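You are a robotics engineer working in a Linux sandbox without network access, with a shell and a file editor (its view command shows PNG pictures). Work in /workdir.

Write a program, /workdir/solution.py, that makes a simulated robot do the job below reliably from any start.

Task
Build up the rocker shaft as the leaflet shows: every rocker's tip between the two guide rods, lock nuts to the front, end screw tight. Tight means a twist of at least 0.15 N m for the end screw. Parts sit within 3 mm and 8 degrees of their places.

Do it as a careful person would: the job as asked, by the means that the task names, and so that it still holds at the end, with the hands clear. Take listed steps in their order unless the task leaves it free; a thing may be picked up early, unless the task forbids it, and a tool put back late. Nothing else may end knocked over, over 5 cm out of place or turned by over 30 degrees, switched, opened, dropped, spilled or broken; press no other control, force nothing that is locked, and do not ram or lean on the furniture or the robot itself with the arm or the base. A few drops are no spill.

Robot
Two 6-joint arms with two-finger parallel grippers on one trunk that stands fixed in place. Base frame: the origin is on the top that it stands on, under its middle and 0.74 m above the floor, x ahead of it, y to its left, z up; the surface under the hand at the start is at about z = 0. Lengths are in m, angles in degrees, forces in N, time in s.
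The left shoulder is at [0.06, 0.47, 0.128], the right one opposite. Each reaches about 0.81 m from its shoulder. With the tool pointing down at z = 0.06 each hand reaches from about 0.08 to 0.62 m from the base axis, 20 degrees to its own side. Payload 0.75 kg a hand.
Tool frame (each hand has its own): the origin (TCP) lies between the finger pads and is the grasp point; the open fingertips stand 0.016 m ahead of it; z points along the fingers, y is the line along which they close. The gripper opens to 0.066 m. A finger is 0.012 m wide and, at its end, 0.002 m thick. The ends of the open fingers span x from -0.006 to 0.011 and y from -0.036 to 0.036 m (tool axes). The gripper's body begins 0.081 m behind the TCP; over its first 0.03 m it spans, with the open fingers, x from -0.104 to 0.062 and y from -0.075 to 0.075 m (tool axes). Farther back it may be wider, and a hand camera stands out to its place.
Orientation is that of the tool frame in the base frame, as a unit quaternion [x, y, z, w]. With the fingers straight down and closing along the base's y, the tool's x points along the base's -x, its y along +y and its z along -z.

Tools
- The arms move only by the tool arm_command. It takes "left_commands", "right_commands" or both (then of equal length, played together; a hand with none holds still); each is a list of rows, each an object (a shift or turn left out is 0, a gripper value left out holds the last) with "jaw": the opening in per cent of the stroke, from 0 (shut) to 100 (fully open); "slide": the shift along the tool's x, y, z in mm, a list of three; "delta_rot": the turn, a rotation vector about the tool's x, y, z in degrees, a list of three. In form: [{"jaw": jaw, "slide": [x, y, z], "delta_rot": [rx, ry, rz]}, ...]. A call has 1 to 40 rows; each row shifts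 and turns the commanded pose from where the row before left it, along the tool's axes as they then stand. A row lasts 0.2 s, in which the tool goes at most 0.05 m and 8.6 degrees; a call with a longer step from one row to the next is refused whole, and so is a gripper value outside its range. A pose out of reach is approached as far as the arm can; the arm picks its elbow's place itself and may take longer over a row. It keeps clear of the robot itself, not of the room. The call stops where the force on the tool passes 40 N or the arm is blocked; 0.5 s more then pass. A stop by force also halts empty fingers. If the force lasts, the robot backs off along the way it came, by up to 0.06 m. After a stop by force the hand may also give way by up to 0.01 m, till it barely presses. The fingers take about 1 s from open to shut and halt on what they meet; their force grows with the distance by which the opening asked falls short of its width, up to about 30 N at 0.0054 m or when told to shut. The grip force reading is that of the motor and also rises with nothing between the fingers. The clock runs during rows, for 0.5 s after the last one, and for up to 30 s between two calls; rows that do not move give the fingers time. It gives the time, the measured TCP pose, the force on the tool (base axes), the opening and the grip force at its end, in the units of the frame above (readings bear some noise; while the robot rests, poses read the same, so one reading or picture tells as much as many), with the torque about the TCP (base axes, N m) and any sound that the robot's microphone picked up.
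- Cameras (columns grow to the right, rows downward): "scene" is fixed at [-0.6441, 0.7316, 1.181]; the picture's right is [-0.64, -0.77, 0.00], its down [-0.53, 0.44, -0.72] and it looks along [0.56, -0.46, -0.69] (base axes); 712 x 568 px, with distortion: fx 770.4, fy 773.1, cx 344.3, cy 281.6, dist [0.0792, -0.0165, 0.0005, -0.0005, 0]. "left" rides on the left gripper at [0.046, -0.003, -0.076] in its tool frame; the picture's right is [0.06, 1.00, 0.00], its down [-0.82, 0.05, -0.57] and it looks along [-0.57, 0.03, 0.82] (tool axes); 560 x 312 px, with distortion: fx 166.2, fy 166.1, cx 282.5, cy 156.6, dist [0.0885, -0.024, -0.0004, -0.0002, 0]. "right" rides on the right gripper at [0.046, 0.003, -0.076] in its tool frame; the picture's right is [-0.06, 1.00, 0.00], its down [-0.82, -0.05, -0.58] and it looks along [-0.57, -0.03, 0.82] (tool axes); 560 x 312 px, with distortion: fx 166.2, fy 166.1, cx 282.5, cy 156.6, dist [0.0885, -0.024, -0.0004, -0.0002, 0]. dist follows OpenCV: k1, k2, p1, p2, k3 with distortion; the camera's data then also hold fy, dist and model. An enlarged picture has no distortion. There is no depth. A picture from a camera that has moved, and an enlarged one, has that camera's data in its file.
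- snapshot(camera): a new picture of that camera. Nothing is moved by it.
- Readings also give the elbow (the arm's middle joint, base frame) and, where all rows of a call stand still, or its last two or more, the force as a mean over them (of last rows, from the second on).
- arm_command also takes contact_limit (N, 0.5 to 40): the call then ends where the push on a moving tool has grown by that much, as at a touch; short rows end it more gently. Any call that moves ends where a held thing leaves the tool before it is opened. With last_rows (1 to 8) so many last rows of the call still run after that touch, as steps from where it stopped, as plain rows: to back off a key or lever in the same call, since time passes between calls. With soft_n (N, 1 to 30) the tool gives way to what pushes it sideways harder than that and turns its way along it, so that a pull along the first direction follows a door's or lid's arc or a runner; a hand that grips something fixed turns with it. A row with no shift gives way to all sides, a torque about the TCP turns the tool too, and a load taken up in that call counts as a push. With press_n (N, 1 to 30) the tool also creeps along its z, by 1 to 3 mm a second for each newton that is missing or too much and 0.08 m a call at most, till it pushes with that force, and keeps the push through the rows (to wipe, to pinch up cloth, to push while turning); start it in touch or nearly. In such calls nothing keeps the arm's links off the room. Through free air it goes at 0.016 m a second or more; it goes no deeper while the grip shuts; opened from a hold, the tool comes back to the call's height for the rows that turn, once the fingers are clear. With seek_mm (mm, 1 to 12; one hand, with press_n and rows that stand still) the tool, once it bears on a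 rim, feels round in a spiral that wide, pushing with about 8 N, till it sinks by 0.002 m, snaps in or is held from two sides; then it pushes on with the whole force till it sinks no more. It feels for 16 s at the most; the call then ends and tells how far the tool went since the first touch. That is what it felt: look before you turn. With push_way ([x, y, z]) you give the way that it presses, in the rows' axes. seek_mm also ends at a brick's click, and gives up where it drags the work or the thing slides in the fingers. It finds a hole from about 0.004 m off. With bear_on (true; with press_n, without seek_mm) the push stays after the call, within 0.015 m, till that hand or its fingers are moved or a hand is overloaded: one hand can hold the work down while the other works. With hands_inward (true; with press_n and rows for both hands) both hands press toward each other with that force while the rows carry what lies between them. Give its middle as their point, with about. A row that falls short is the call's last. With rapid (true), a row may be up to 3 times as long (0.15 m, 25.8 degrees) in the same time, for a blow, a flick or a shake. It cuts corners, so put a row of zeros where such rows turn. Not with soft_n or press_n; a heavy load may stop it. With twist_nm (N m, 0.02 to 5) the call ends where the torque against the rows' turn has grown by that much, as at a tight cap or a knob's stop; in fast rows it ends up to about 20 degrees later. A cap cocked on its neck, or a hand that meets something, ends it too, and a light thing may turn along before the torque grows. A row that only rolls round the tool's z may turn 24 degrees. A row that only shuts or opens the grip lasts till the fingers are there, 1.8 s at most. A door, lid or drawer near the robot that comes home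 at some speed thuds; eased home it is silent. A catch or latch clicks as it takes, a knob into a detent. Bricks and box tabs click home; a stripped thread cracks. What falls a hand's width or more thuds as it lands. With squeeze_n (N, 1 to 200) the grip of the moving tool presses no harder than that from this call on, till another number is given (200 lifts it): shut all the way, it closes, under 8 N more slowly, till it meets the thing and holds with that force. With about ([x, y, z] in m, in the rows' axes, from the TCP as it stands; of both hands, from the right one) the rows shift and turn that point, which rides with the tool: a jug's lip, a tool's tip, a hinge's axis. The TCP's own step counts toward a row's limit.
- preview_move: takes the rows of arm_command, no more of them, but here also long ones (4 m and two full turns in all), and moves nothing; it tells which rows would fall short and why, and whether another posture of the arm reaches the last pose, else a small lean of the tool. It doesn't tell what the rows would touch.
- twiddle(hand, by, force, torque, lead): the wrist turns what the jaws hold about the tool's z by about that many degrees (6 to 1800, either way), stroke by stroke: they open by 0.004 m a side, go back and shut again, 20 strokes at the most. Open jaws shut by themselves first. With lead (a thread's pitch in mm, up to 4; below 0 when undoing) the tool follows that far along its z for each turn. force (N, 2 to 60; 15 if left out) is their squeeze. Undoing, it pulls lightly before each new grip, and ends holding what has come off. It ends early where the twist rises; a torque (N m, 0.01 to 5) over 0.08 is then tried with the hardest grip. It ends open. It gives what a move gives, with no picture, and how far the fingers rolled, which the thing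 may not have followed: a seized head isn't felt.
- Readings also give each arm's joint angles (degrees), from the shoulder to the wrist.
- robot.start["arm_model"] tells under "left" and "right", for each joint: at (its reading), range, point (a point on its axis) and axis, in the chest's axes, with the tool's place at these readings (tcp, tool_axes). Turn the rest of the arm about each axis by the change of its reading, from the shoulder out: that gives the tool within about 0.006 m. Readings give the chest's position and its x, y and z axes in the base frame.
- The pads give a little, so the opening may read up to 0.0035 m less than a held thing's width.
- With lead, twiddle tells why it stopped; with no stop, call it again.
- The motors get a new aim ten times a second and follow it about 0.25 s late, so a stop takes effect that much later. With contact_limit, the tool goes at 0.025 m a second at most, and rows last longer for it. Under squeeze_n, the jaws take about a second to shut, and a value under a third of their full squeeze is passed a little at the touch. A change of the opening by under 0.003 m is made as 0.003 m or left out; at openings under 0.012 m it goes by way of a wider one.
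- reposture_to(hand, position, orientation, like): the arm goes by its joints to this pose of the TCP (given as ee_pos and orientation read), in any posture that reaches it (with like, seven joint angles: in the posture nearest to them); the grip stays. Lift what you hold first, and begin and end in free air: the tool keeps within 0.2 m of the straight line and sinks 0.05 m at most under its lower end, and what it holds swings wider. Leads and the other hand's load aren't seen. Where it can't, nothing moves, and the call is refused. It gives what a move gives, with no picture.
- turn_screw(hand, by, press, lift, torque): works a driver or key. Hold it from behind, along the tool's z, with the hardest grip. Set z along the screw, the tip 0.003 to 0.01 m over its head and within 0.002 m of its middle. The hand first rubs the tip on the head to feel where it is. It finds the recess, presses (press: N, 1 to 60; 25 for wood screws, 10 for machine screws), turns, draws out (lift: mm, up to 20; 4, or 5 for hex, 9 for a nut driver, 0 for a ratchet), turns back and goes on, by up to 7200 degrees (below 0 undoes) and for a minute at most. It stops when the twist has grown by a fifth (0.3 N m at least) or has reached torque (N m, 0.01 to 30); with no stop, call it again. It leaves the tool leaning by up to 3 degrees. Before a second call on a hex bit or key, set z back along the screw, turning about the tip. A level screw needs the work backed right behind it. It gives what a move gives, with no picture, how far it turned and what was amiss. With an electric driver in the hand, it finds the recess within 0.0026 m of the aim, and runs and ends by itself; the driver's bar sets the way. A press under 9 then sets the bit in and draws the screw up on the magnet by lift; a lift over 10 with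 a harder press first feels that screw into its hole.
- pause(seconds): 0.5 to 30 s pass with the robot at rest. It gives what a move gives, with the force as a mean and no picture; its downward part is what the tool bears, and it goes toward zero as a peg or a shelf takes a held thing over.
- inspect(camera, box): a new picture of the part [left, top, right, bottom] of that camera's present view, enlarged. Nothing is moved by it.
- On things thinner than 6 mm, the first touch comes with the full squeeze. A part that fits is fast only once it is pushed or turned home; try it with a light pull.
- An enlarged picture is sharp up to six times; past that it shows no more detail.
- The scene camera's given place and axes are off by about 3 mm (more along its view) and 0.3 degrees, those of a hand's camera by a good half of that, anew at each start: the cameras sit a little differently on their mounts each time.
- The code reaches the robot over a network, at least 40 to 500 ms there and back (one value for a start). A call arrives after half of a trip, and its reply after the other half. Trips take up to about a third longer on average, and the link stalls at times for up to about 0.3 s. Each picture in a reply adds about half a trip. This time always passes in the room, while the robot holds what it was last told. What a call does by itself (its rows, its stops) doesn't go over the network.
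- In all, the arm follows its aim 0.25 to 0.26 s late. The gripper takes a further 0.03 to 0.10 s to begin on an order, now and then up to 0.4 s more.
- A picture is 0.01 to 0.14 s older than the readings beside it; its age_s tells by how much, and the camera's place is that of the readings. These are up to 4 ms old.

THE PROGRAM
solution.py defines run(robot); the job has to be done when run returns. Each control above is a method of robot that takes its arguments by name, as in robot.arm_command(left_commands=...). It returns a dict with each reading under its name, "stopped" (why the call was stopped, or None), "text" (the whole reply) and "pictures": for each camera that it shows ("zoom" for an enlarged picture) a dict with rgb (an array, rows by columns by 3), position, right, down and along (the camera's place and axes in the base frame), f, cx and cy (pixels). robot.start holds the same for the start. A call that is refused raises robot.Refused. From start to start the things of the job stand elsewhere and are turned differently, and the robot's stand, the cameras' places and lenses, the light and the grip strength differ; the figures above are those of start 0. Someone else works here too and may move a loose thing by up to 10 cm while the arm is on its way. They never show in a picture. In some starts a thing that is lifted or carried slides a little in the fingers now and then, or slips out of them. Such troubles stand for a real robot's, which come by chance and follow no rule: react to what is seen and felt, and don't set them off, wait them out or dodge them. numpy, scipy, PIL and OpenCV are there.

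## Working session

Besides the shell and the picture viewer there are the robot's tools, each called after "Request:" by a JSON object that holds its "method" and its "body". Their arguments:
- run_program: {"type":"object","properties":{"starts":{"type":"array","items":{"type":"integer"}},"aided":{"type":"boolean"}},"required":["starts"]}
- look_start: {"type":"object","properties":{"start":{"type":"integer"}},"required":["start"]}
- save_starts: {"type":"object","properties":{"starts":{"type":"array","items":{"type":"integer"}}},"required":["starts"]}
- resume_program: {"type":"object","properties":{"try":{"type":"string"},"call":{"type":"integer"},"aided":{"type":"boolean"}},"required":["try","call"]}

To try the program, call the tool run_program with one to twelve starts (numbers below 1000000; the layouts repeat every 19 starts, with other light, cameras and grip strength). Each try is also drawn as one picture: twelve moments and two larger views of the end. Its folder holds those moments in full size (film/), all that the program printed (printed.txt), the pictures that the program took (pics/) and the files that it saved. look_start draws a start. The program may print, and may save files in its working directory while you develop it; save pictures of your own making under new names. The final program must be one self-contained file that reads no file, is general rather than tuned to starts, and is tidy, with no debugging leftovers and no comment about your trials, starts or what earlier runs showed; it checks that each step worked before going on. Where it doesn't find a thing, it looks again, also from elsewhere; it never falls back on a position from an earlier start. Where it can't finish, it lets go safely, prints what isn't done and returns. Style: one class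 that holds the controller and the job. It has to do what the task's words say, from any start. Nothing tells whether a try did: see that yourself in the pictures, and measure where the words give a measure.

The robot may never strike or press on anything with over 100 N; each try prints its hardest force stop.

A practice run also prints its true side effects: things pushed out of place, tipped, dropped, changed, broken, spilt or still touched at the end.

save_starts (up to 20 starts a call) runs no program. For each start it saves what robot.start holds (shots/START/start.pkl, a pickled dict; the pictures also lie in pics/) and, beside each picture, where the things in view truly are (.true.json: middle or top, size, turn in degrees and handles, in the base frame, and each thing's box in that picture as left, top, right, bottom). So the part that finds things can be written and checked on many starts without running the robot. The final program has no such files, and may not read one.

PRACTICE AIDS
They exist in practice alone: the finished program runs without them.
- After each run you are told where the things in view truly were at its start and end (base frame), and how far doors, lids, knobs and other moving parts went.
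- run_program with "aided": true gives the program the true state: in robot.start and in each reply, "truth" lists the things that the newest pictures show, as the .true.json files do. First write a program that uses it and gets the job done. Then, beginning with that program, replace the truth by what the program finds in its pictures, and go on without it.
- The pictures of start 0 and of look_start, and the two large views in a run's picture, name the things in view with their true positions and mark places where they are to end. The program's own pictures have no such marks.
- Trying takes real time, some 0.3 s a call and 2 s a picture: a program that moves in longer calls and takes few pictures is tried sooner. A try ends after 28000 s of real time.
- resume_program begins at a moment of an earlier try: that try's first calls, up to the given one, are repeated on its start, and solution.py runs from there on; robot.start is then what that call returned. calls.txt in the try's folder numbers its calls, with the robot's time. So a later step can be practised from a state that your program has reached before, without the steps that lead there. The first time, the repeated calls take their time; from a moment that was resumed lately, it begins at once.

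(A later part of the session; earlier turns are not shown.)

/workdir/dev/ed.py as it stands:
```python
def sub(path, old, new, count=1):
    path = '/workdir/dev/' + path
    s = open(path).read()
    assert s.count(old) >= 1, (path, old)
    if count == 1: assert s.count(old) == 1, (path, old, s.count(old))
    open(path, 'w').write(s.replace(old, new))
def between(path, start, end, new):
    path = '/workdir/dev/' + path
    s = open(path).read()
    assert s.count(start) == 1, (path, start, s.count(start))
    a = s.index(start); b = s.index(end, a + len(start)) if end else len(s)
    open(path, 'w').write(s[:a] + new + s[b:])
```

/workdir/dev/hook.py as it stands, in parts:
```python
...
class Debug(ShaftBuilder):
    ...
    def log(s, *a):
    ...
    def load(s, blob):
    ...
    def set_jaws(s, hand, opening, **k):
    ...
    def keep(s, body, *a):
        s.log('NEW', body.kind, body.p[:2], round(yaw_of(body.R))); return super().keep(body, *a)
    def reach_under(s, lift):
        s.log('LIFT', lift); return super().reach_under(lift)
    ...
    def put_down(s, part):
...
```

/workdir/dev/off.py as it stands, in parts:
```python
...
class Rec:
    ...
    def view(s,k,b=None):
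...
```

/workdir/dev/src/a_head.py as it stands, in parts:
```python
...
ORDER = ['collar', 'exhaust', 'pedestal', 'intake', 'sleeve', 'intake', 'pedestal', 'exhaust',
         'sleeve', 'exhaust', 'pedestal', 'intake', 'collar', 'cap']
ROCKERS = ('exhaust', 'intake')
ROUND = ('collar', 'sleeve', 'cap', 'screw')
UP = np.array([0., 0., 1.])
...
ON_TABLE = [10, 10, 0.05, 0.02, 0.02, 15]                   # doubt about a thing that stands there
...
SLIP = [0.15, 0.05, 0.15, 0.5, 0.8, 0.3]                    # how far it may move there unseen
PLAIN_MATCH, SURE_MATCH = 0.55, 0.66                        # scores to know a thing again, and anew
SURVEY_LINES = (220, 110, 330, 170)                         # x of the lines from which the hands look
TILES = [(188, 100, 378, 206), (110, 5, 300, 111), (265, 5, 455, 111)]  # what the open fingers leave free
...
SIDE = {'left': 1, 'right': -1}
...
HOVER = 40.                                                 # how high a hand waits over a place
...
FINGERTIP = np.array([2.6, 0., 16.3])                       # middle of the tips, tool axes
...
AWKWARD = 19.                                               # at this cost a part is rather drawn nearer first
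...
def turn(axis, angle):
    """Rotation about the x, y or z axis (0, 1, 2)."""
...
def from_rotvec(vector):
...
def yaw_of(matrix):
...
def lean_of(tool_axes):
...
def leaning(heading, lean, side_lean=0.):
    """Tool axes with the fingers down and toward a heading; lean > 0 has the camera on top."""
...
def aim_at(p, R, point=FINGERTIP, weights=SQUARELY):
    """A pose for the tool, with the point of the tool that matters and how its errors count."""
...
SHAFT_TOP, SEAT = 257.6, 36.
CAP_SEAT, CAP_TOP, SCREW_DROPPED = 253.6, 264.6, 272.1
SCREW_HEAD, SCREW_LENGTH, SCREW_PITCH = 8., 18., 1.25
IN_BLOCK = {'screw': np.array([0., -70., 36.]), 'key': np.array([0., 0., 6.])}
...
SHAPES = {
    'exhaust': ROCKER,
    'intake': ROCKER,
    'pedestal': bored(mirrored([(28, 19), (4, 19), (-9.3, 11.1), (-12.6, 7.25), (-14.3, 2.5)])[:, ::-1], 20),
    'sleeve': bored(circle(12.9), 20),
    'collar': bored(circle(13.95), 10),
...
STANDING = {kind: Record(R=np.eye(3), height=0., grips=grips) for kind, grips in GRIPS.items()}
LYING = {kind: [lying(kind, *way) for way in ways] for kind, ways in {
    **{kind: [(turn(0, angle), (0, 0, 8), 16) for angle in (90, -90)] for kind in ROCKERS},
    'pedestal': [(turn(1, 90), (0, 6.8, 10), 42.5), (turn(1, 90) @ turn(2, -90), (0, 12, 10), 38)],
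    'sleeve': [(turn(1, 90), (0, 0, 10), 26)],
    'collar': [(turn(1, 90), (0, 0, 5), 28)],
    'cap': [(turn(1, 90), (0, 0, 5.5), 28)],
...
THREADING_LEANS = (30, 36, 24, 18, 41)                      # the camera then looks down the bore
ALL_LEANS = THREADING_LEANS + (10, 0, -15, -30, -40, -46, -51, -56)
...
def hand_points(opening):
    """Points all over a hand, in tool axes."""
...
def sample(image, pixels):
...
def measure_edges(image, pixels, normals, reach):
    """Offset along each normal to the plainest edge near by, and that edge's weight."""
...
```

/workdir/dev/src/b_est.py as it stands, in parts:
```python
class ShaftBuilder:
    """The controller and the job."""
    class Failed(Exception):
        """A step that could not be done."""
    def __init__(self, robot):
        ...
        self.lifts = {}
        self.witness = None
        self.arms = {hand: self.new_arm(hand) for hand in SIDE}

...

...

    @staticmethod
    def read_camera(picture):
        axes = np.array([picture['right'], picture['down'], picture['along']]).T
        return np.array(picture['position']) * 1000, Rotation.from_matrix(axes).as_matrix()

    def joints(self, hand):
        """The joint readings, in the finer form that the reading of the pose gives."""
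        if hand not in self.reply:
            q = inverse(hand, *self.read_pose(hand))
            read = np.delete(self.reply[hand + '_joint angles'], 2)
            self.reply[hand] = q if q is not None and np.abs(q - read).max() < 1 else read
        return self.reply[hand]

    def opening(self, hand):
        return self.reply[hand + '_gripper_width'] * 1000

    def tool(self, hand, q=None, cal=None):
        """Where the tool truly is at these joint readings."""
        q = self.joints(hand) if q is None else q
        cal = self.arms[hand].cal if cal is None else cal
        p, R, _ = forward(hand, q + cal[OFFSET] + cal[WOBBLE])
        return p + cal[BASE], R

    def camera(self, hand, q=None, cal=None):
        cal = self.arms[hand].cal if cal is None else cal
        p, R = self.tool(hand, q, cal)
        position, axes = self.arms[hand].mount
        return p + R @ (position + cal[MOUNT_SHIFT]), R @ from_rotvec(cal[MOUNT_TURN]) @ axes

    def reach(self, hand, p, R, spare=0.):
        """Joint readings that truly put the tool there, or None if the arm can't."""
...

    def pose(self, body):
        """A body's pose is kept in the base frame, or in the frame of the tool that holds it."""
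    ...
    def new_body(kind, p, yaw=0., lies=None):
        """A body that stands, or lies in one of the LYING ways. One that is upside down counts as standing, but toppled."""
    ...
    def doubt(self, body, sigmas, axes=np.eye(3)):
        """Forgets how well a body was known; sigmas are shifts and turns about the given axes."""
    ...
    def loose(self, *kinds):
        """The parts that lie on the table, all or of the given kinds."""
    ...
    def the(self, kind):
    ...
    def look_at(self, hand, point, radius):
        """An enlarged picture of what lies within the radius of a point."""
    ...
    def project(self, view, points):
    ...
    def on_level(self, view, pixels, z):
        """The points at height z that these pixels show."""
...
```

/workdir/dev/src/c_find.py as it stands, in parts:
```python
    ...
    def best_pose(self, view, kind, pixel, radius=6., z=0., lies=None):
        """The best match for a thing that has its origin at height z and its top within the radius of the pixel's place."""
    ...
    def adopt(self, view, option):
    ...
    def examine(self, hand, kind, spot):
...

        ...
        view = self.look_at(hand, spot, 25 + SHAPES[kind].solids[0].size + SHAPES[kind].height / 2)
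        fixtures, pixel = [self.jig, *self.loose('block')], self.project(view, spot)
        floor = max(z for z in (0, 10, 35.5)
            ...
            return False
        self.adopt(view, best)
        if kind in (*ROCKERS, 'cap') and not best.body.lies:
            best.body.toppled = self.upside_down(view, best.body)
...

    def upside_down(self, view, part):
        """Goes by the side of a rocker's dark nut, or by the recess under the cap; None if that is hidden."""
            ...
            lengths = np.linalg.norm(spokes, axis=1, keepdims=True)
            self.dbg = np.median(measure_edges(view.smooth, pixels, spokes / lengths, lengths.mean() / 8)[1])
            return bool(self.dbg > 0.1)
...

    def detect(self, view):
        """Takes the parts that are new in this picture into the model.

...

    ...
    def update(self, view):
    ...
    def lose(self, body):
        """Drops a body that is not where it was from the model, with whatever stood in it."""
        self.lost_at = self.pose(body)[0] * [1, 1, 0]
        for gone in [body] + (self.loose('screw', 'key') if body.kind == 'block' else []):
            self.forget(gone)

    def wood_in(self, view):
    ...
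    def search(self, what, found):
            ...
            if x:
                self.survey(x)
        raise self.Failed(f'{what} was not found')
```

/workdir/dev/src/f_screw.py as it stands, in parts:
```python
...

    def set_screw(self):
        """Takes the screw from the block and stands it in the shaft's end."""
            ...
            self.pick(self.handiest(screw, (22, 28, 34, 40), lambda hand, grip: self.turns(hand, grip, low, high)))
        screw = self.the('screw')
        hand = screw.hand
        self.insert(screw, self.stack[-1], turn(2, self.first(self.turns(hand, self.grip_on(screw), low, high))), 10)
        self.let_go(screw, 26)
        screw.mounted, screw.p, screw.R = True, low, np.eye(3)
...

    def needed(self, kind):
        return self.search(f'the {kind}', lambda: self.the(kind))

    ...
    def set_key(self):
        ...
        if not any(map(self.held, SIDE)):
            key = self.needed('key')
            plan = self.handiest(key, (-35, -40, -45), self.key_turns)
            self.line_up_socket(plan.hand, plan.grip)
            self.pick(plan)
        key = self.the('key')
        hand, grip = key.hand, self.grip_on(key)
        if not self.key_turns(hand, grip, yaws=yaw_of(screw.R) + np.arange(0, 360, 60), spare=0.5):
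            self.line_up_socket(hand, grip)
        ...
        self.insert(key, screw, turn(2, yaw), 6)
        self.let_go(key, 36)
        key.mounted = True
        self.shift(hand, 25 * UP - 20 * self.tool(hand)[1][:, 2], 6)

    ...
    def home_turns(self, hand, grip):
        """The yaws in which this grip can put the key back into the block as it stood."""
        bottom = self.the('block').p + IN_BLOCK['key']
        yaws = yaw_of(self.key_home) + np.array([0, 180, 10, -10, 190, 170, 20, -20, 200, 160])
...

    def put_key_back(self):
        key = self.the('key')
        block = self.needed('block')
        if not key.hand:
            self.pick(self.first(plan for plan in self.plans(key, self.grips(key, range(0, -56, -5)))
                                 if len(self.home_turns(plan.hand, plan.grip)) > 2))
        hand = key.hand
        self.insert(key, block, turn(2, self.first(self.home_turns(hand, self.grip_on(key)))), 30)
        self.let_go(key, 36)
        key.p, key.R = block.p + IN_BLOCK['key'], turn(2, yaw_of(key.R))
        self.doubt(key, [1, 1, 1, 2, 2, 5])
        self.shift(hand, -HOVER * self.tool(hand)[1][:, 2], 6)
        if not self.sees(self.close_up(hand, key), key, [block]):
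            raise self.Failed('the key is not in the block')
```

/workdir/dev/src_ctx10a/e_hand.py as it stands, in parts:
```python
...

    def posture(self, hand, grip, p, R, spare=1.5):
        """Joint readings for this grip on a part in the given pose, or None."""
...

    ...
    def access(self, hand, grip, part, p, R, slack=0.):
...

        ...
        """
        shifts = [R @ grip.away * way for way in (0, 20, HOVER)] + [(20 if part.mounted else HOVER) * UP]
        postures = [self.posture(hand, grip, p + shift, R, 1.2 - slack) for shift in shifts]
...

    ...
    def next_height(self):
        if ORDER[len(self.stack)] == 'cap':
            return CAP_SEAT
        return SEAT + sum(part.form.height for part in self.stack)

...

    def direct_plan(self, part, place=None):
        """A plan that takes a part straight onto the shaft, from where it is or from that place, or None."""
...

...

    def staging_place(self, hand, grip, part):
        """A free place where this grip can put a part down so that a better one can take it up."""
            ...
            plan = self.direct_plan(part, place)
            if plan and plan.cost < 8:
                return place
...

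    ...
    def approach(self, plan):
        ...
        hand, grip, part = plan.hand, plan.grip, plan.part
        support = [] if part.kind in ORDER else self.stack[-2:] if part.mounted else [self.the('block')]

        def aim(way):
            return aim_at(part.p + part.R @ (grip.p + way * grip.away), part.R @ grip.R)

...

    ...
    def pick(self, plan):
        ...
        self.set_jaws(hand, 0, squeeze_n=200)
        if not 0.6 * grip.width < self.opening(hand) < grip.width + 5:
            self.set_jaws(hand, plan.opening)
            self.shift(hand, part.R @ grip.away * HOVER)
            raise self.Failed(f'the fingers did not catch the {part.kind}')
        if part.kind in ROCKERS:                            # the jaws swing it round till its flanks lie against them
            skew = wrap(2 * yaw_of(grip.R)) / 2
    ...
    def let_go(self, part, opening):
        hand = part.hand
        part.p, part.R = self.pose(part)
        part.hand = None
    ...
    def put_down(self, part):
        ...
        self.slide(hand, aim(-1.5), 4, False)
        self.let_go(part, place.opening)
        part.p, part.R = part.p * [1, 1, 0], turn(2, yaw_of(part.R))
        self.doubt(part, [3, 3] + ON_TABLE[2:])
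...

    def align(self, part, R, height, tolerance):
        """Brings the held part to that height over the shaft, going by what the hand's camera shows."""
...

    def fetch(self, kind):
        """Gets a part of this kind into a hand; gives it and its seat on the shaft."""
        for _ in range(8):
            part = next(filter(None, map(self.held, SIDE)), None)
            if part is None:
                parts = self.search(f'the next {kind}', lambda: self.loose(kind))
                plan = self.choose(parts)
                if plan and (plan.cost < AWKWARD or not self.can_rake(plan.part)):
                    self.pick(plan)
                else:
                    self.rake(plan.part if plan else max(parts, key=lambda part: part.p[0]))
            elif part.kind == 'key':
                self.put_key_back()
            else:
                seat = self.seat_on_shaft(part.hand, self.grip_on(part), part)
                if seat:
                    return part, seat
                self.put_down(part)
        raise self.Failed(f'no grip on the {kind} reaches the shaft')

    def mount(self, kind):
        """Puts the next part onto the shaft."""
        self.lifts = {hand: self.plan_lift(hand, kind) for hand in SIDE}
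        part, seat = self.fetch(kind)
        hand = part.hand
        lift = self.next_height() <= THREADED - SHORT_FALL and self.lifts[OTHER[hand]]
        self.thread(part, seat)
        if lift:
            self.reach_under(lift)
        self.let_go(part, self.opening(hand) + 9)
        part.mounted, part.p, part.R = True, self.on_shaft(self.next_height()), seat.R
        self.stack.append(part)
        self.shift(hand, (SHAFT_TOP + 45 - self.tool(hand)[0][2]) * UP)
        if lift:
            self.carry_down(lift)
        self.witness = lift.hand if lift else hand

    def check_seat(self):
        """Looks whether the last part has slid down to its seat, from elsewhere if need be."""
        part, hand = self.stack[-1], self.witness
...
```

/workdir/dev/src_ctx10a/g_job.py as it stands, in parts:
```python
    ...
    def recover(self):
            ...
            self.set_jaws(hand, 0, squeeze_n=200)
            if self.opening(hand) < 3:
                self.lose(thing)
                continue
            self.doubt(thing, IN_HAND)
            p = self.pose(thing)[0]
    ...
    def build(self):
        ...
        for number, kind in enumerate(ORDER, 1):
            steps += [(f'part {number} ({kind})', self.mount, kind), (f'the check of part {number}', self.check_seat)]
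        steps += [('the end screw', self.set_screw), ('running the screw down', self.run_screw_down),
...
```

View /workdir/v/a.png

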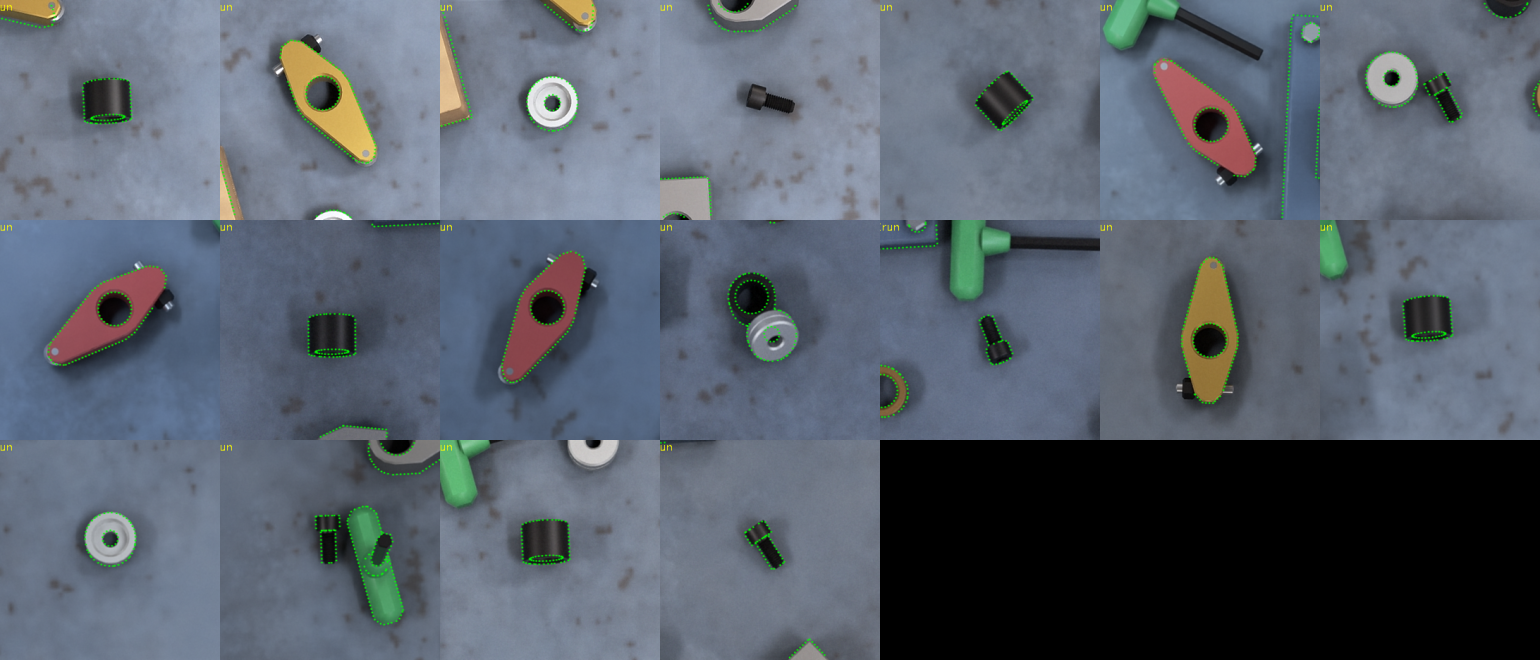

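```bash
cd /workdir/dev; python3 - <<'EOF'
from ed import *
C='src/c_find.py'
between(C, '''        fixtures, pixel = [self.jig, *self.loose('block')], self.project(view, spot)''', '''        self.adopt(view, best)
        if kind in (*ROCKERS''', '''        blocks, pixel = self.loose('block'), self.project(view, spot)
        floor = max(z for z in (0, 10, 35.5)
                    if not z or self.distance(self.on_level(view, [pixel], z + 8) - 9 * UP, [self.jig] + blocks)[0] < 0)
        best = Record(score=0.)
        if kind in ORDER:
            best = self.best_pose(view, kind, pixel, 14, floor)
        elif blocks:
            hole = blocks[0].p + blocks[0].R @ IN_BLOCK[kind]
            best = self.best_pose(view, kind, self.project(view, hole + SHAPES[kind].height * UP), 4, hole[2])
        for lies in LYING[kind] if best.score or kind not in ORDER else ():
            option = self.best_pose(view, kind, pixel, 14, floor + lies.height, lies) if best.score < 0.8 else best
            if option.score > best.score + 0.08:
                best = option
        if best.score < FALLEN_MATCH:
            return False
''')
between(C, '''            self.dbg = np.median(''', '''    def detect(self, view):''', '''            return bool(np.median(measure_edges(view.smooth, pixels, spokes / lengths, lengths.mean() / 8)[1]) > 0.4)
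        contrast = np.log(sample(view.rgb, pixels).mean(1) + 4) @ np.sign(marks[:, 1]) / 6
        return bool(contrast < 0) if abs(contrast) > 0.5 else None

''')
sub('src/a_head.py', '''PLAIN_MATCH, SURE_MATCH = 0.55, 0.66                        # scores to know a thing again, and anew
''', '''PLAIN_MATCH, FALLEN_MATCH, SURE_MATCH = 0.55, 0.62, 0.66    # scores to know a thing again, after a fall, and anew
''')
sub(C, '''        self.lost_at = self.pose(body)[0] * [1, 1, 0]
''', '''        self.lost_at = self.pose(body)[0] * [1, 1, 0]
        if body.hand or body.toppled:
            self.fallen.add(body.kind)
''')
sub(C, '''            if x:
                self.survey(x)
''', '''            if x:
                self.survey(x)
            if spot is not None:                            # it may have been knocked over
                self.fallen.update(kind for kind in self.missing() if kind in ORDER)
''')

E='src/e_hand.py'
between(E, '''    @staticmethod
    def grips(part, leans):''', '''    def posture(''', '''    @staticmethod
    def grips(part, leans):
        """The tool's poses in the part's frame. A part that is upside down is best taken from far aside."""
        options, rest = [], part.lies or STANDING[part.kind]
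        best_lean = 60 if part.toppled and not part.lies else 30
        for (point, heading, width, cost, *side_lean), lean in product(rest.grips, leans):
            R, slant = rest.R.T @ leaning(heading, lean, *side_lean), np.sin(np.radians(lean))
            point = np.r_[point[:2], max(point[2], 2.4 + 3.7 * abs(slant) - rest.height)] @ rest.R
            if not (part.kind == 'key' and part.lies and abs(lean_of(R)) < 44):     # its handle would be in the way
                options.append(Record(p=point - R @ (FINGERTIP - [3 * slant, 0, 0]), R=R, point=point, width=width,
                                      cost=cost + (abs(lean) - best_lean) ** 2 / 100 + 2 * (lean < 0)))
        return options

    @staticmethod
    def hooks(part, tip, leans):
        """Grips of no width that put a tip, given in tool axes, into a part's bore."""
        return [Record(p=(part.form.height - 4) * UP - leaning(heading, lean) @ tip, R=leaning(heading, lean),
                       width=0, cost=(lean / 25) ** 2 + 2 * (lean < 0))
                for heading, lean in product(range(0, 360, 10), leans) if part.kind in ORDER and not part.lies]

    def grip_on(self, part):
        """The grip on a held part as it truly is."""
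        return Record(p=-part.p @ part.R, R=part.R.T, width=self.opening(part.hand))

    @staticmethod
    def way_out(grip, part, R):
        """The direction in which the open hand leaves a part that is turned by R."""
        return -R @ grip.R[:, 2] if grip.width and (part.toppled or part.kind == 'key') else UP

''')
sub(E, '''[R @ grip.away * way for way in (0, 20, HOVER)]''', '''[self.way_out(grip, part, R) * way for way in (0, 20, HOVER)]''')
sub(E, '''        if ORDER[len(self.stack)] == 'cap':
            return CAP_SEAT''', '''        if len(self.stack) >= ORDER.index('cap'):
            return CAP_SEAT''')
between(E, '''    def direct_plan(self, part, place=None):''', '''    def staging_place(''', '''    def delivers(self, hand, grip, part):
        """Whether this grip can bring a part to where it has to go; for the key that is the block."""
        if part.kind == 'screw':
            return 15 < lean_of(grip.R) < 48 and self.screw_turns(hand, grip)
        if part.kind == 'key':
            return abs(lean_of(grip.R)) < 66 and self.home_turns(hand, grip)
        return not part.toppled and self.seat_on_shaft(hand, grip, part)

    def direct_plan(self, part, place=None):
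        """A plan that takes a part straight to its place, from where it is or from that place, or None."""
        leans = ALL_LEANS if part.kind not in ORDER else () if part.toppled else THREADING_LEANS
        return next((plan for plan in self.plans(part, self.grips(part, leans), place)
                     if self.delivers(plan.hand, plan.grip, part)), None)

    @staticmethod
    def landing(grip, part):
        """The turn and the height in which a grip leaves a part on the table.

        A toppled part is turned as far toward upright as the table lets the hand go, and drops
        the rest of the way. The screw and the key can only lie.
        """
        if part.kind not in ORDER:
            goal = LYING[part.kind][0].R
        elif part.toppled:
            goal = turn(0, 0 if part.lies and grip.R[2, 2] < 0 else 180)
        else:
            return np.eye(3), 0.
        axis, hand = np.cross(UP, goal @ grip.R[:, 2]), hand_points(grip.width + 20)
        for tilt in range(0, 120, 3):
            R = from_rotvec(axis * tilt / np.linalg.norm(axis)) @ goal
            height = 2 - (part.form.corners @ R[2]).min()
            if (height + (grip.p + hand @ grip.R.T) @ R[2] > np.interp(hand[:, 2], [-81, 0], [11, 2.5])).all():
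                break
        return R, height

    def free_places(self, hand, grip, part):
        """Places where this grip can put a part down, those handy for threading first."""
        spots = np.array(list(product(range(120, 480, 25), range(-350, 351, 25), [8.])))
        rooms = self.distance(spots, [body for body in self.bodies if body is not part])
        handy = self.jig.p * [0, 1, 0] + [290, SIDE[hand] * (170 if self.can_thread(hand) else -130), 0]
        (rest, height), places = self.landing(grip, part), []
        size = max(part.form.solids[0].size, 0.65 * part.form.height)
        for (spot, room), yaw in product(zip(spots * [1, 1, 0], rooms), range(-180, 180, 30)):
            R = self.jig.R @ turn(2, yaw - 90) @ rest
            p = spot + height * UP - R[:, 2] * [1, 1, 0] * part.form.height / 2
            q = self.posture(hand, grip, p, R, 4) if room > size + 22 else None
            if q is not None:
                awkward = -room / 15 if part.toppled else (part.kind not in ROUND) * (yaw / 60) ** 2
                places.append(Record(p=p, R=R, cost=self.strain(q) + np.linalg.norm(spot - handy) / 60 + awkward))
        for place in sorted(places, key=cost_of)[:300 if part.kind not in ORDER else 80]:
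            access = self.access(hand, grip, part, place.p, place.R)
            if access and access.cost < (6 if part.toppled else 2):
                place.opening = access.opening
                yield place

''')
sub(E, '''            if plan and plan.cost < 8:''', '''            if plan and plan.cost < (8 if part.kind in ORDER else AWKWARD):''')
sub(E, '''        support = [] if part.kind in ORDER else self.stack''', '''        support = [] if part.kind in ORDER or part.lies else self.stack''')
sub(E, '''aim_at(part.p + part.R @ (grip.p + way * grip.away), part.R @ grip.R)''', '''aim_at(part.p + part.R @ grip.p + way * self.way_out(grip, part, part.R), part.R @ grip.R)''')
sub(E, '''self.shift(hand, part.R @ grip.away * HOVER)''', '''self.shift(hand, self.way_out(grip, part, part.R) * HOVER)''')
sub(E, '''        if part.kind in ROCKERS:                            # the jaws''', '''        if part.kind in ROCKERS and not part.lies:          # the jaws''')
sub(E, '''            key = self.needed('key')
            grips''', '''            key = self.key_in_block()
            grips''')
between(E, '''        self.let_go(part, place.opening)
        part.p, part.R''', '''    def align(''', '''        if part.toppled:
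            self.set_jaws(hand, 0, squeeze_n=2)
            self.shift(hand, -8 * self.tool(hand)[1][:, 2] * [1, 1, 0] - UP, 3)     # a drag helps it over
        self.let_go(part, place.opening)
        self.shift(hand, self.way_out(grip, part, part.R) * HOVER)
        if part.toppled:
            self.lose(part)
        else:
            part.p, part.R = part.p * [1, 1, 0], turn(2, yaw_of(part.R))
            self.doubt(part, [3, 3] + ON_TABLE[2:])
            self.update(self.look_at(hand, part.p, 60))

''')
sub(E, '''        if part.toppled:
            self.set_jaws(hand, 0, squeeze_n=2)''', '''        if part.toppled and part.kind in ORDER and abs(place.R[2, 2]) < 0.6:
            self.set_jaws(hand, 0, squeeze_n=2)''')
between(E, '''    def fetch(self, kind):''', '''        hand = part.hand
        lift =''', '''    def fetch(self, kind):
        """Gets a part of this kind into a hand, by a grip that can bring it to its place."""
        for _ in range(8):
            part = next(filter(None, map(self.held, SIDE)), None)
            if part is None:
                parts = self.search(f'the {kind}', lambda: self.loose(kind))
                plan = self.choose(parts)
                if plan and (plan.cost < AWKWARD or not self.can_rake(plan.part)):
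                    self.pick(plan)
                else:
                    self.rake(plan.part if plan else max(parts, key=lambda part: part.p[0]))
            elif part.kind != kind:
                self.put_key_back()
            elif self.delivers(part.hand, self.grip_on(part), part):
                return part
            else:
                self.put_down(part)
        raise self.Failed(f'no grip on the {kind} reaches its place')

    def slid_home(self, kind):
        """Whether a part that slipped out right over the shaft is nowhere else to be found."""
        if self.lost_at is None or np.linalg.norm((self.lost_at - self.jig.p)[:2]) > 20:
            return False
        with suppress(self.Failed):
            return not self.search(f'the {kind}', lambda: kind not in self.missing())
        return True

    def mount(self, kind):
        """Puts the next part onto the shaft."""
        if self.slid_home(kind):
            part = self.new_body(kind, self.on_shaft(self.next_height()), yaw_of(self.jig.R) - 90)
            part.mounted = True
            self.bodies.append(part)
            self.stack.append(part)
            return
        self.lifts = {hand: self.plan_lift(hand, kind) for hand in SIDE}
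        part = self.fetch(kind)
        seat = self.seat_on_shaft(part.hand, self.grip_on(part), part)
''')
sub('src/b_est.py', '''        self.witness = None
''', '''        self.witness = 'left'
''')

F='src/f_screw.py'
between(F, '''    def set_screw(self):''', '''    def needed(''', '''    def screw_turns(self, hand, grip):
        return self.turns(hand, grip, self.on_shaft(SCREW_DROPPED), self.on_shaft(CAP_TOP + SCREW_LENGTH + 16))

    def set_screw(self):
        """Takes the screw from the block, or from where it fell, and stands it in the shaft's end."""
        screw = self.needed('screw')
        if screw.mounted:
            return
        if screw.lies:
            screw = self.fetch('screw')
        elif not screw.hand:
            self.pick(self.handiest(screw, (22, 28, 34, 40), self.screw_turns))
        hand = screw.hand
        self.insert(screw, self.stack[-1], turn(2, self.first(self.screw_turns(hand, self.grip_on(screw)))), 10)
        self.leave_standing(screw, self.on_shaft(SCREW_DROPPED), 26)
        self.shift(hand, 12 * UP - 20 * self.tool(hand)[1][:, 2])

    def leave_standing(self, thing, p, opening):
        """Lets go of the screw or the key, which then stands at p in its hole."""
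        self.let_go(thing, opening)
        thing.p, thing.R, thing.lies, thing.toppled = p, turn(2, yaw_of(thing.R)), None, False
        thing.mounted = p[2] > SHAFT_TOP
        self.doubt(thing, [1, 1, 1.5, 2, 2, 5])

    def dropped_in(self, thing):
        """Whether the screw or the key, which has left the fingers, stands in its hole on the shaft."""
        hand, p = thing.hand, self.pose(thing)[0]
        if thing.kind in ORDER or np.linalg.norm((p - self.jig.p)[:2]) > 10 or not self.the('screw'):
            return False
        z = SCREW_DROPPED if thing.kind == 'screw' else self.the('screw').p[2] + SCREW_HEAD - 5
        self.leave_standing(thing, self.on_shaft(z), 36)
        return self.sees(self.close_up(hand, thing), thing)

''')
sub(F, '''        screw = self.the('screw')
        if not any(map(self.held, SIDE)):
            key = self.needed('key')
            plan =''', '''        screw, key = self.the('screw'), self.key_in_block()
        if key.mounted:
            return
        if not key.hand:
            plan =''')
sub(F, '''        key = self.the('key')
        hand, grip = key.hand, self.grip_on(key)
        if not self.key_turns''', '''        hand, grip = key.hand, self.grip_on(key)
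        if not self.key_turns''')
sub(F, '''        self.let_go(key, 36)
        key.mounted = True
''', '''        self.leave_standing(key, self.pose(key)[0], 36)
''')
between(F, '''    def put_key_back(self):''', None, '''    def put_key_back(self):
        """Brings the key to its hole in the block, from the screw or from where it fell."""
        key, block = self.needed('key'), self.needed('block')
        if key.lies:
            key = self.fetch('key')
        elif key.mounted:
            self.pick(self.first(plan for plan in self.plans(key, self.grips(key, range(0, -56, -5)))
                                 if len(self.home_turns(plan.hand, plan.grip)) > 2))
        elif not key.hand:
            return
        hand, block = key.hand, self.needed('block')
        self.insert(key, block, turn(2, self.first(self.home_turns(hand, self.grip_on(key)))), 30)
        self.leave_standing(key, block.p + IN_BLOCK['key'], 36)
        self.shift(hand, -HOVER * self.tool(hand)[1][:, 2], 6)
        if not self.sees(self.close_up(hand, key), key, [block]):
            self.fallen.add('key')
            self.lose(key)
            raise self.Failed('the key is not in the block')

    def key_in_block(self):
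        """The key; if it has fallen, it is first stood in the block again."""
        if self.needed('key').lies:
            self.put_key_back()
        return self.needed('key')
''')
sub(F, '''        key, block = self.needed('key'), self.needed('block')
''', '''        key, _ = self.needed('key'), self.needed('block')
''')
G='src/g_job.py'
sub(G, '''            if self.opening(hand) < 3:
                self.lose(thing)
                continue
''', '''            if self.opening(hand) < 2:
                self.fallen.add(thing.kind)
                if not self.dropped_in(thing):
                    self.lose(thing)
                continue
''')
sub(C, '''        if body.hand or body.toppled:
            self.fallen.add(body.kind)
''', '')
EOF
grep -n "away\|SCREW_IN_BLOCK\|KEY_IN_BLOCK" src/*.py hook.py mock.py; cat mock.py | head -70; python3 - <<'EOF'
import pickle,numpy as np
rec=pickle.load(open('/workdir/runs/037_start23/rec.pkl','rb'))
for n,name,kw,r in rec['calls']:
    if kw.get('squeeze_n')==200 or (name=='arm_command' and [v for k,v in kw.items() if 'commands' in k][0]==[{'jaw':0.0}]):
        h='left' if 'left_commands' in kw else 'right'; print(n,round(r[h+'_gripper_width']*1000,1),end=' | ')
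EOF
```

```text
src/g_job.py:43:        """Sets down what a hand still holds and takes both hands away from the work."""
# kinematic dry run of the whole job with perfect sight: mock.py LAYOUTS...
from t25 import *
import off,copy
off.SAG[:]=0;off.PLAY[:]=0;off.PLAY_BY_LOAD[:]=0
class Refused(Exception): pass
class Rob:
    Refused=Refused
    def __init__(s,start):
        s.start=start;s.r={k:v for k,v in start.items() if k!='pictures'};s.t=0;s.n=0;s.pics=0;s.cmd={};s.rolls=0
    def out(s):
        s.n+=1;s.t+=0.8;s.r['time_s']=s.t;return {**s.r,'stopped':None,'text':''}
    def put(s,hand,p,R):
        s.cmd[hand]=p,R;q=inverse(hand,p,R)
        if q is None or q[0]>77.5 or abs(q[5])>175 or q[4]>126: print('   !!reach',hand,q)
        s.r[hand+'_ee_pos']=p/1000;s.r[hand+'_orientation']=Rotation.from_matrix(R).as_quat();s.r[hand+'_joint angles']=np.insert(q,2,0)
    def reposture_to(s,hand,position,orientation,like):
        s.put(hand,np.array(position)*1000,Rotation.from_quat(orientation).as_matrix());return s.out()
    def arm_command(s,squeeze_n=None,**kw):
        (k,rows),=kw.items();hand=k.split('_')[0]
        for row in rows:
            s.t+=0.2
            if 'jaw' in row:
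                s.t+=0.8;w=row['jaw']*.66
                if w==0: w=s.b.width
                s.r[hand+'_gripper_width']=w/1000;continue
            assert np.linalg.norm(row['slide'])<=50 and (np.linalg.norm(row['delta_rot'])<=8.6 or np.linalg.norm(row['delta_rot'][:2])<.1),row
            p,R=s.cmd[hand];s.put(hand,p+R@row['slide'],R@from_rotvec(np.array(row['delta_rot'])))
        return s.out()
class Mock(ShaftBuilder):
    width=13
    def get_bearings(s):
        for hand in SIDE:
            s.take_turn(hand);s.travel(hand,s.pose_above(hand,s.jig.p+420*UP))
        s.survey(220)
    def photograph(s,hand,box): s.robot.pics+=1;s.robot.t+=.4;return None
    def track(s,view,bodies=None): return list(bodies or []),[]
    def update(s,view): pass
    def lose(s,x): pass
    def rake(s,x): p=x.p.copy();super().rake(x);print('   raked',x.kind,p,x.p,'key'*bool(s.the('key').hand))
    def pick(s,plan): s.width=plan.grip.width;super().pick(plan)
    def gauge_screw(s,screw,hand):
        screw.R=turn(2,(CAP_TOP-screw.p[2])/1.25*-360+s.phase);s.width=13
    def find_standing_key(s,key,hand): pass
    def twist(s,hand): s.robot.rolls+=1;return 0.14 if s.robot.rolls<s.nroll else 0.7
    def recover(s):
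        print('   MISHAP',s.step,sys.exc_info()[1],[f.name for f in traceback.extract_tb(sys.exc_info()[2])][1:]);super().recover()
    def persist(s,step,*a):
        s.step=(step.__name__,a,len(s.stack));t=s.robot.t;c=time.process_time();super().persist(step,*a);s.times.append((step.__name__,s.robot.t-t,time.process_time()-c))
for a in sys.argv[1:]:
    i=int(a);b0=setup(i);rob=Rob(b0.robot.start);b=Mock(rob);rob.b=b;b.times=[]
    rng=np.random.default_rng(i+int(time.time()));b.phase=rng.uniform(0,60);b.nroll=rng.integers(15,45)
    b.bodies,b.jig,b.key_home=b0.bodies,b0.jig,b0.key_home
    for x in b.bodies[2:]: b.doubt(x,ON_TABLE)
    for kind in b.missing():
        while kind in b.missing(): b.keep(b.new_body(kind,(330+60*len(b.missing()),200*b.jig.R[0,0],0),yaw_of(b.jig.R)-90));print('   added',kind)
    print('==',i,flush=True)
    try: b.build()
    except Exception: traceback.print_exc(file=sys.stdout)
    T={}
    for n,t,c in b.times: T[n]=T.get(n,0)+np.array([t,c])
    print('   t %.0f calls %d pics %d'%(rob.t,rob.n,rob.pics),' '.join(f'{n}:{t[0]:.0f}/{t[1]:.0f}' for n,t in T.items()),flush=True)
47 26.2 | 58 26.8 | 91 30.4 | 95 0.0 | 109 30.8 | 128 30.4 | 140 30.8 | 169 42.0 | 179 42.4 | 208 30.4 | 226 30.8 | 259 24.4 | 267 25.0 | 293 30.4 | 309 30.8 | 336 42.0 | 340 0.0 | 362 42.0 | 372 42.4 | 400 30.4 | 418 30.4 | 430 30.8 | 458 24.8 | 462 0.0 | 476 24.6 | 498 25.4 | 507 0.0 | 531 30.8 | 544 31.2 | 564 47.6 | 573 48.2 | 590 30.8 | 606 31.2 | 622 26.6 | 634 27.2 | 653 26.4 | 664 26.8 | 675 10.4 | 688 11.0 | 700 0.0 | 714 11.6 | 718 11.8 | 734 12.8 | 738 13.2 | 742 12.8 | 746 13.2 | 761 11.0 | 765 0.0 | 779 11.2 | 783 12.6 | 787 12.6 | 791 12.6 | 807 12.4 | 825 14.8 | 851 22.0 | 890 21.6 | 907 14.8 | 924 15.6 | 
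```

```bash
cd /workdir/dev; python3 - <<'EOF'
from ed import *
E='src/e_hand.py'; F='src/f_screw.py'; G='src/g_job.py'
sub(E, '0.6 * grip.width < self.opening(hand)', '0.6 * grip.width - 1.5 < self.opening(hand)')
sub(E, '''        if part.toppled:
            self.lose(part)
''', '''        if part.toppled or part.kind not in ORDER:
            self.fallen.add(part.kind)
            self.lose(part)
''')
sub(E, '''    def mount(self, kind):
        """Puts the next part onto the shaft."""
        if self.slid_home(kind):''', '''    def mount(self, number):
        """Puts the leaflet's part of that number onto the shaft."""
        kind = ORDER[number - 1]
        if len(self.stack) == number:
            return
        if self.slid_home(kind):''')
sub(G, 'self.mount, kind)', 'self.mount, number)')
sub(F, '''        key, _ = self.needed('key'), self.needed('block')
''', '''        key = self.needed('key')
''')
sub(F, '''bottom = self.the('block').p''', '''bottom = self.needed('block').p''')
sub('hook.py', '''s.log('NEW', body.kind, body.p[:2], round(yaw_of(body.R)))''', '''s.log('NEW', body.kind, body.p, round(yaw_of(body.R)), 'LYING %.0f' % np.degrees(np.arccos(body.R[2, 2])) if body.lies else '')''')
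sub('hook.py', '''    def reach_under(s''', '''    def upside_down(s, view, part):
        r = super().upside_down(view, part); s.log('FACE', part.kind, 'upside down' if r else r); return r
    def let_go(s, part, opening):
        if part.toppled: s.log('LAND', part.kind, s.pose(part)[0], 'z axis', s.pose(part)[1][:, 2], 'tool lean %.0f' % lean_of(s.tool(part.hand)[1]))
        return super().let_go(part, opening)
    def reach_under(s''')
EOF
cat > e17.py <<'EOF'


def drop(b, part, lean, side=0, height=70, spots=None):
    hand = part.hand
    if spots is None:
        spots = np.array(list(product(range(190, 340, 20), SIDE[hand] * np.arange(80, 300, 20), [8.])))
        spots = spots[np.argsort(-b.distance(spots, [x for x in b.bodies if x is not part]))][:25]
    for s in spots:
        for swing in (0, 20, -20, 40, -40, 60, -60, 90, -90, 180, 150, -150, 120, -120):
            R = leaning(SIDE[hand] * (90 + swing) * (1 if lean < 0 else -1), lean, side)
            q = b.reach(hand, s * [1, 1, 0] + height * UP - R @ part.p, R, 3)
            if q is not None and b.clearance(hand, q, 50) > 1:
                b.travel(hand, q); b.log('DROP', part.kind, s, 'tilt %.0f' % np.degrees(np.arccos(b.pose(part)[1][2, 2])))
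                b.set_jaws(hand, 60); b.shift(hand, 50 * UP)
                raise b.Failed('test drop')
    b.log('no drop pose')


def once(b, tag, p):
    done = b.__dict__.setdefault('done', set())
    if 'seed' not in b.__dict__: b.seed = int(abs(b.arms['left'].cal[:9]).sum() * 1e4)
    rng = np.random.default_rng([b.seed, zlib.crc32(str(tag).encode())])
    if tag in done or rng.random() > p: return None
    done.add(tag); return rng


def thread(b, part, seat):
    rng = once(b, len(b.stack), {'cap': 0.7, 'collar': 0.2, 'sleeve': 0.3, 'pedestal': 0.25}.get(part.kind, 0.27))
    if rng:
        lean, u = lean_of(part.R.T), rng.random()
        if u < 0.2 and part.kind != 'cap': drop(b, part, lean, 0, 130, [b.jig.p + b.jig.R @ [-35, 45 * s, 0] for s in (SIDE[part.hand], 1)])
        elif part.kind in ROCKERS and u < 0.35: drop(b, part, lean, 80, 75)
        elif part.kind in ROCKERS or part.kind == 'cap': drop(b, part, -88, 0, 75)
        else: drop(b, part, lean - 90, 0, 30)
    return ShaftBuilder.thread(b, part, seat)


def align(b, part, R, height, tolerance):
    ShaftBuilder.align(b, part, R, height, tolerance)
    if height == 6 and once(b, ('over', len(b.stack)), 0.03):
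        b.log('DROP over the shaft'); b.set_jaws(part.hand, 60); raise b.Failed('test drop')


def insert(b, thing, seat, R, depth):
    if once(b, (thing.kind, seat.kind), 0.7 if thing.kind == 'screw' else 0.4):
        drop(b, thing, lean_of(thing.R.T) + 15 * (thing.kind == 'key'), 0, 70 if thing.kind == 'screw' else 45)
    return ShaftBuilder.insert(b, thing, seat, R, depth)


Debug.thread, Debug.align, Debug.insert = thread, align, insert


def main(b):
    b.build()
EOF
./mk.sh dev/e17.py; sed -i 's/def rake(s,x): p=x.p.copy()/def rake(s,x): p=x.p.copy()/' mock.py; timeout 550 python3 mock.py 0 13 18 2>&1 | cut -c1-250
```

```text
built
Traceback (most recent call last):
  File "/workdir/dev/mock.py", line 50, in <module>
    i=int(a);b0=setup(i);rob=Rob(b0.robot.start);b=Mock(rob);rob.b=b;b.times=[]
                ~~~~~^^^
  File "/workdir/dev/t25.py", line 17, in setup
    k=b.new_body('block',p,yaw);b.bodies+=[k,b.new_body('screw',p+k.R@SCREW_IN_BLOCK,yaw),b.new_body('key',p+KEY_IN_BLOCK,yaw)];b.key_home=k.R
                                                                      ^^^^^^^^^^^^^^
NameError: name 'SCREW_IN_BLOCK' is not defined
```

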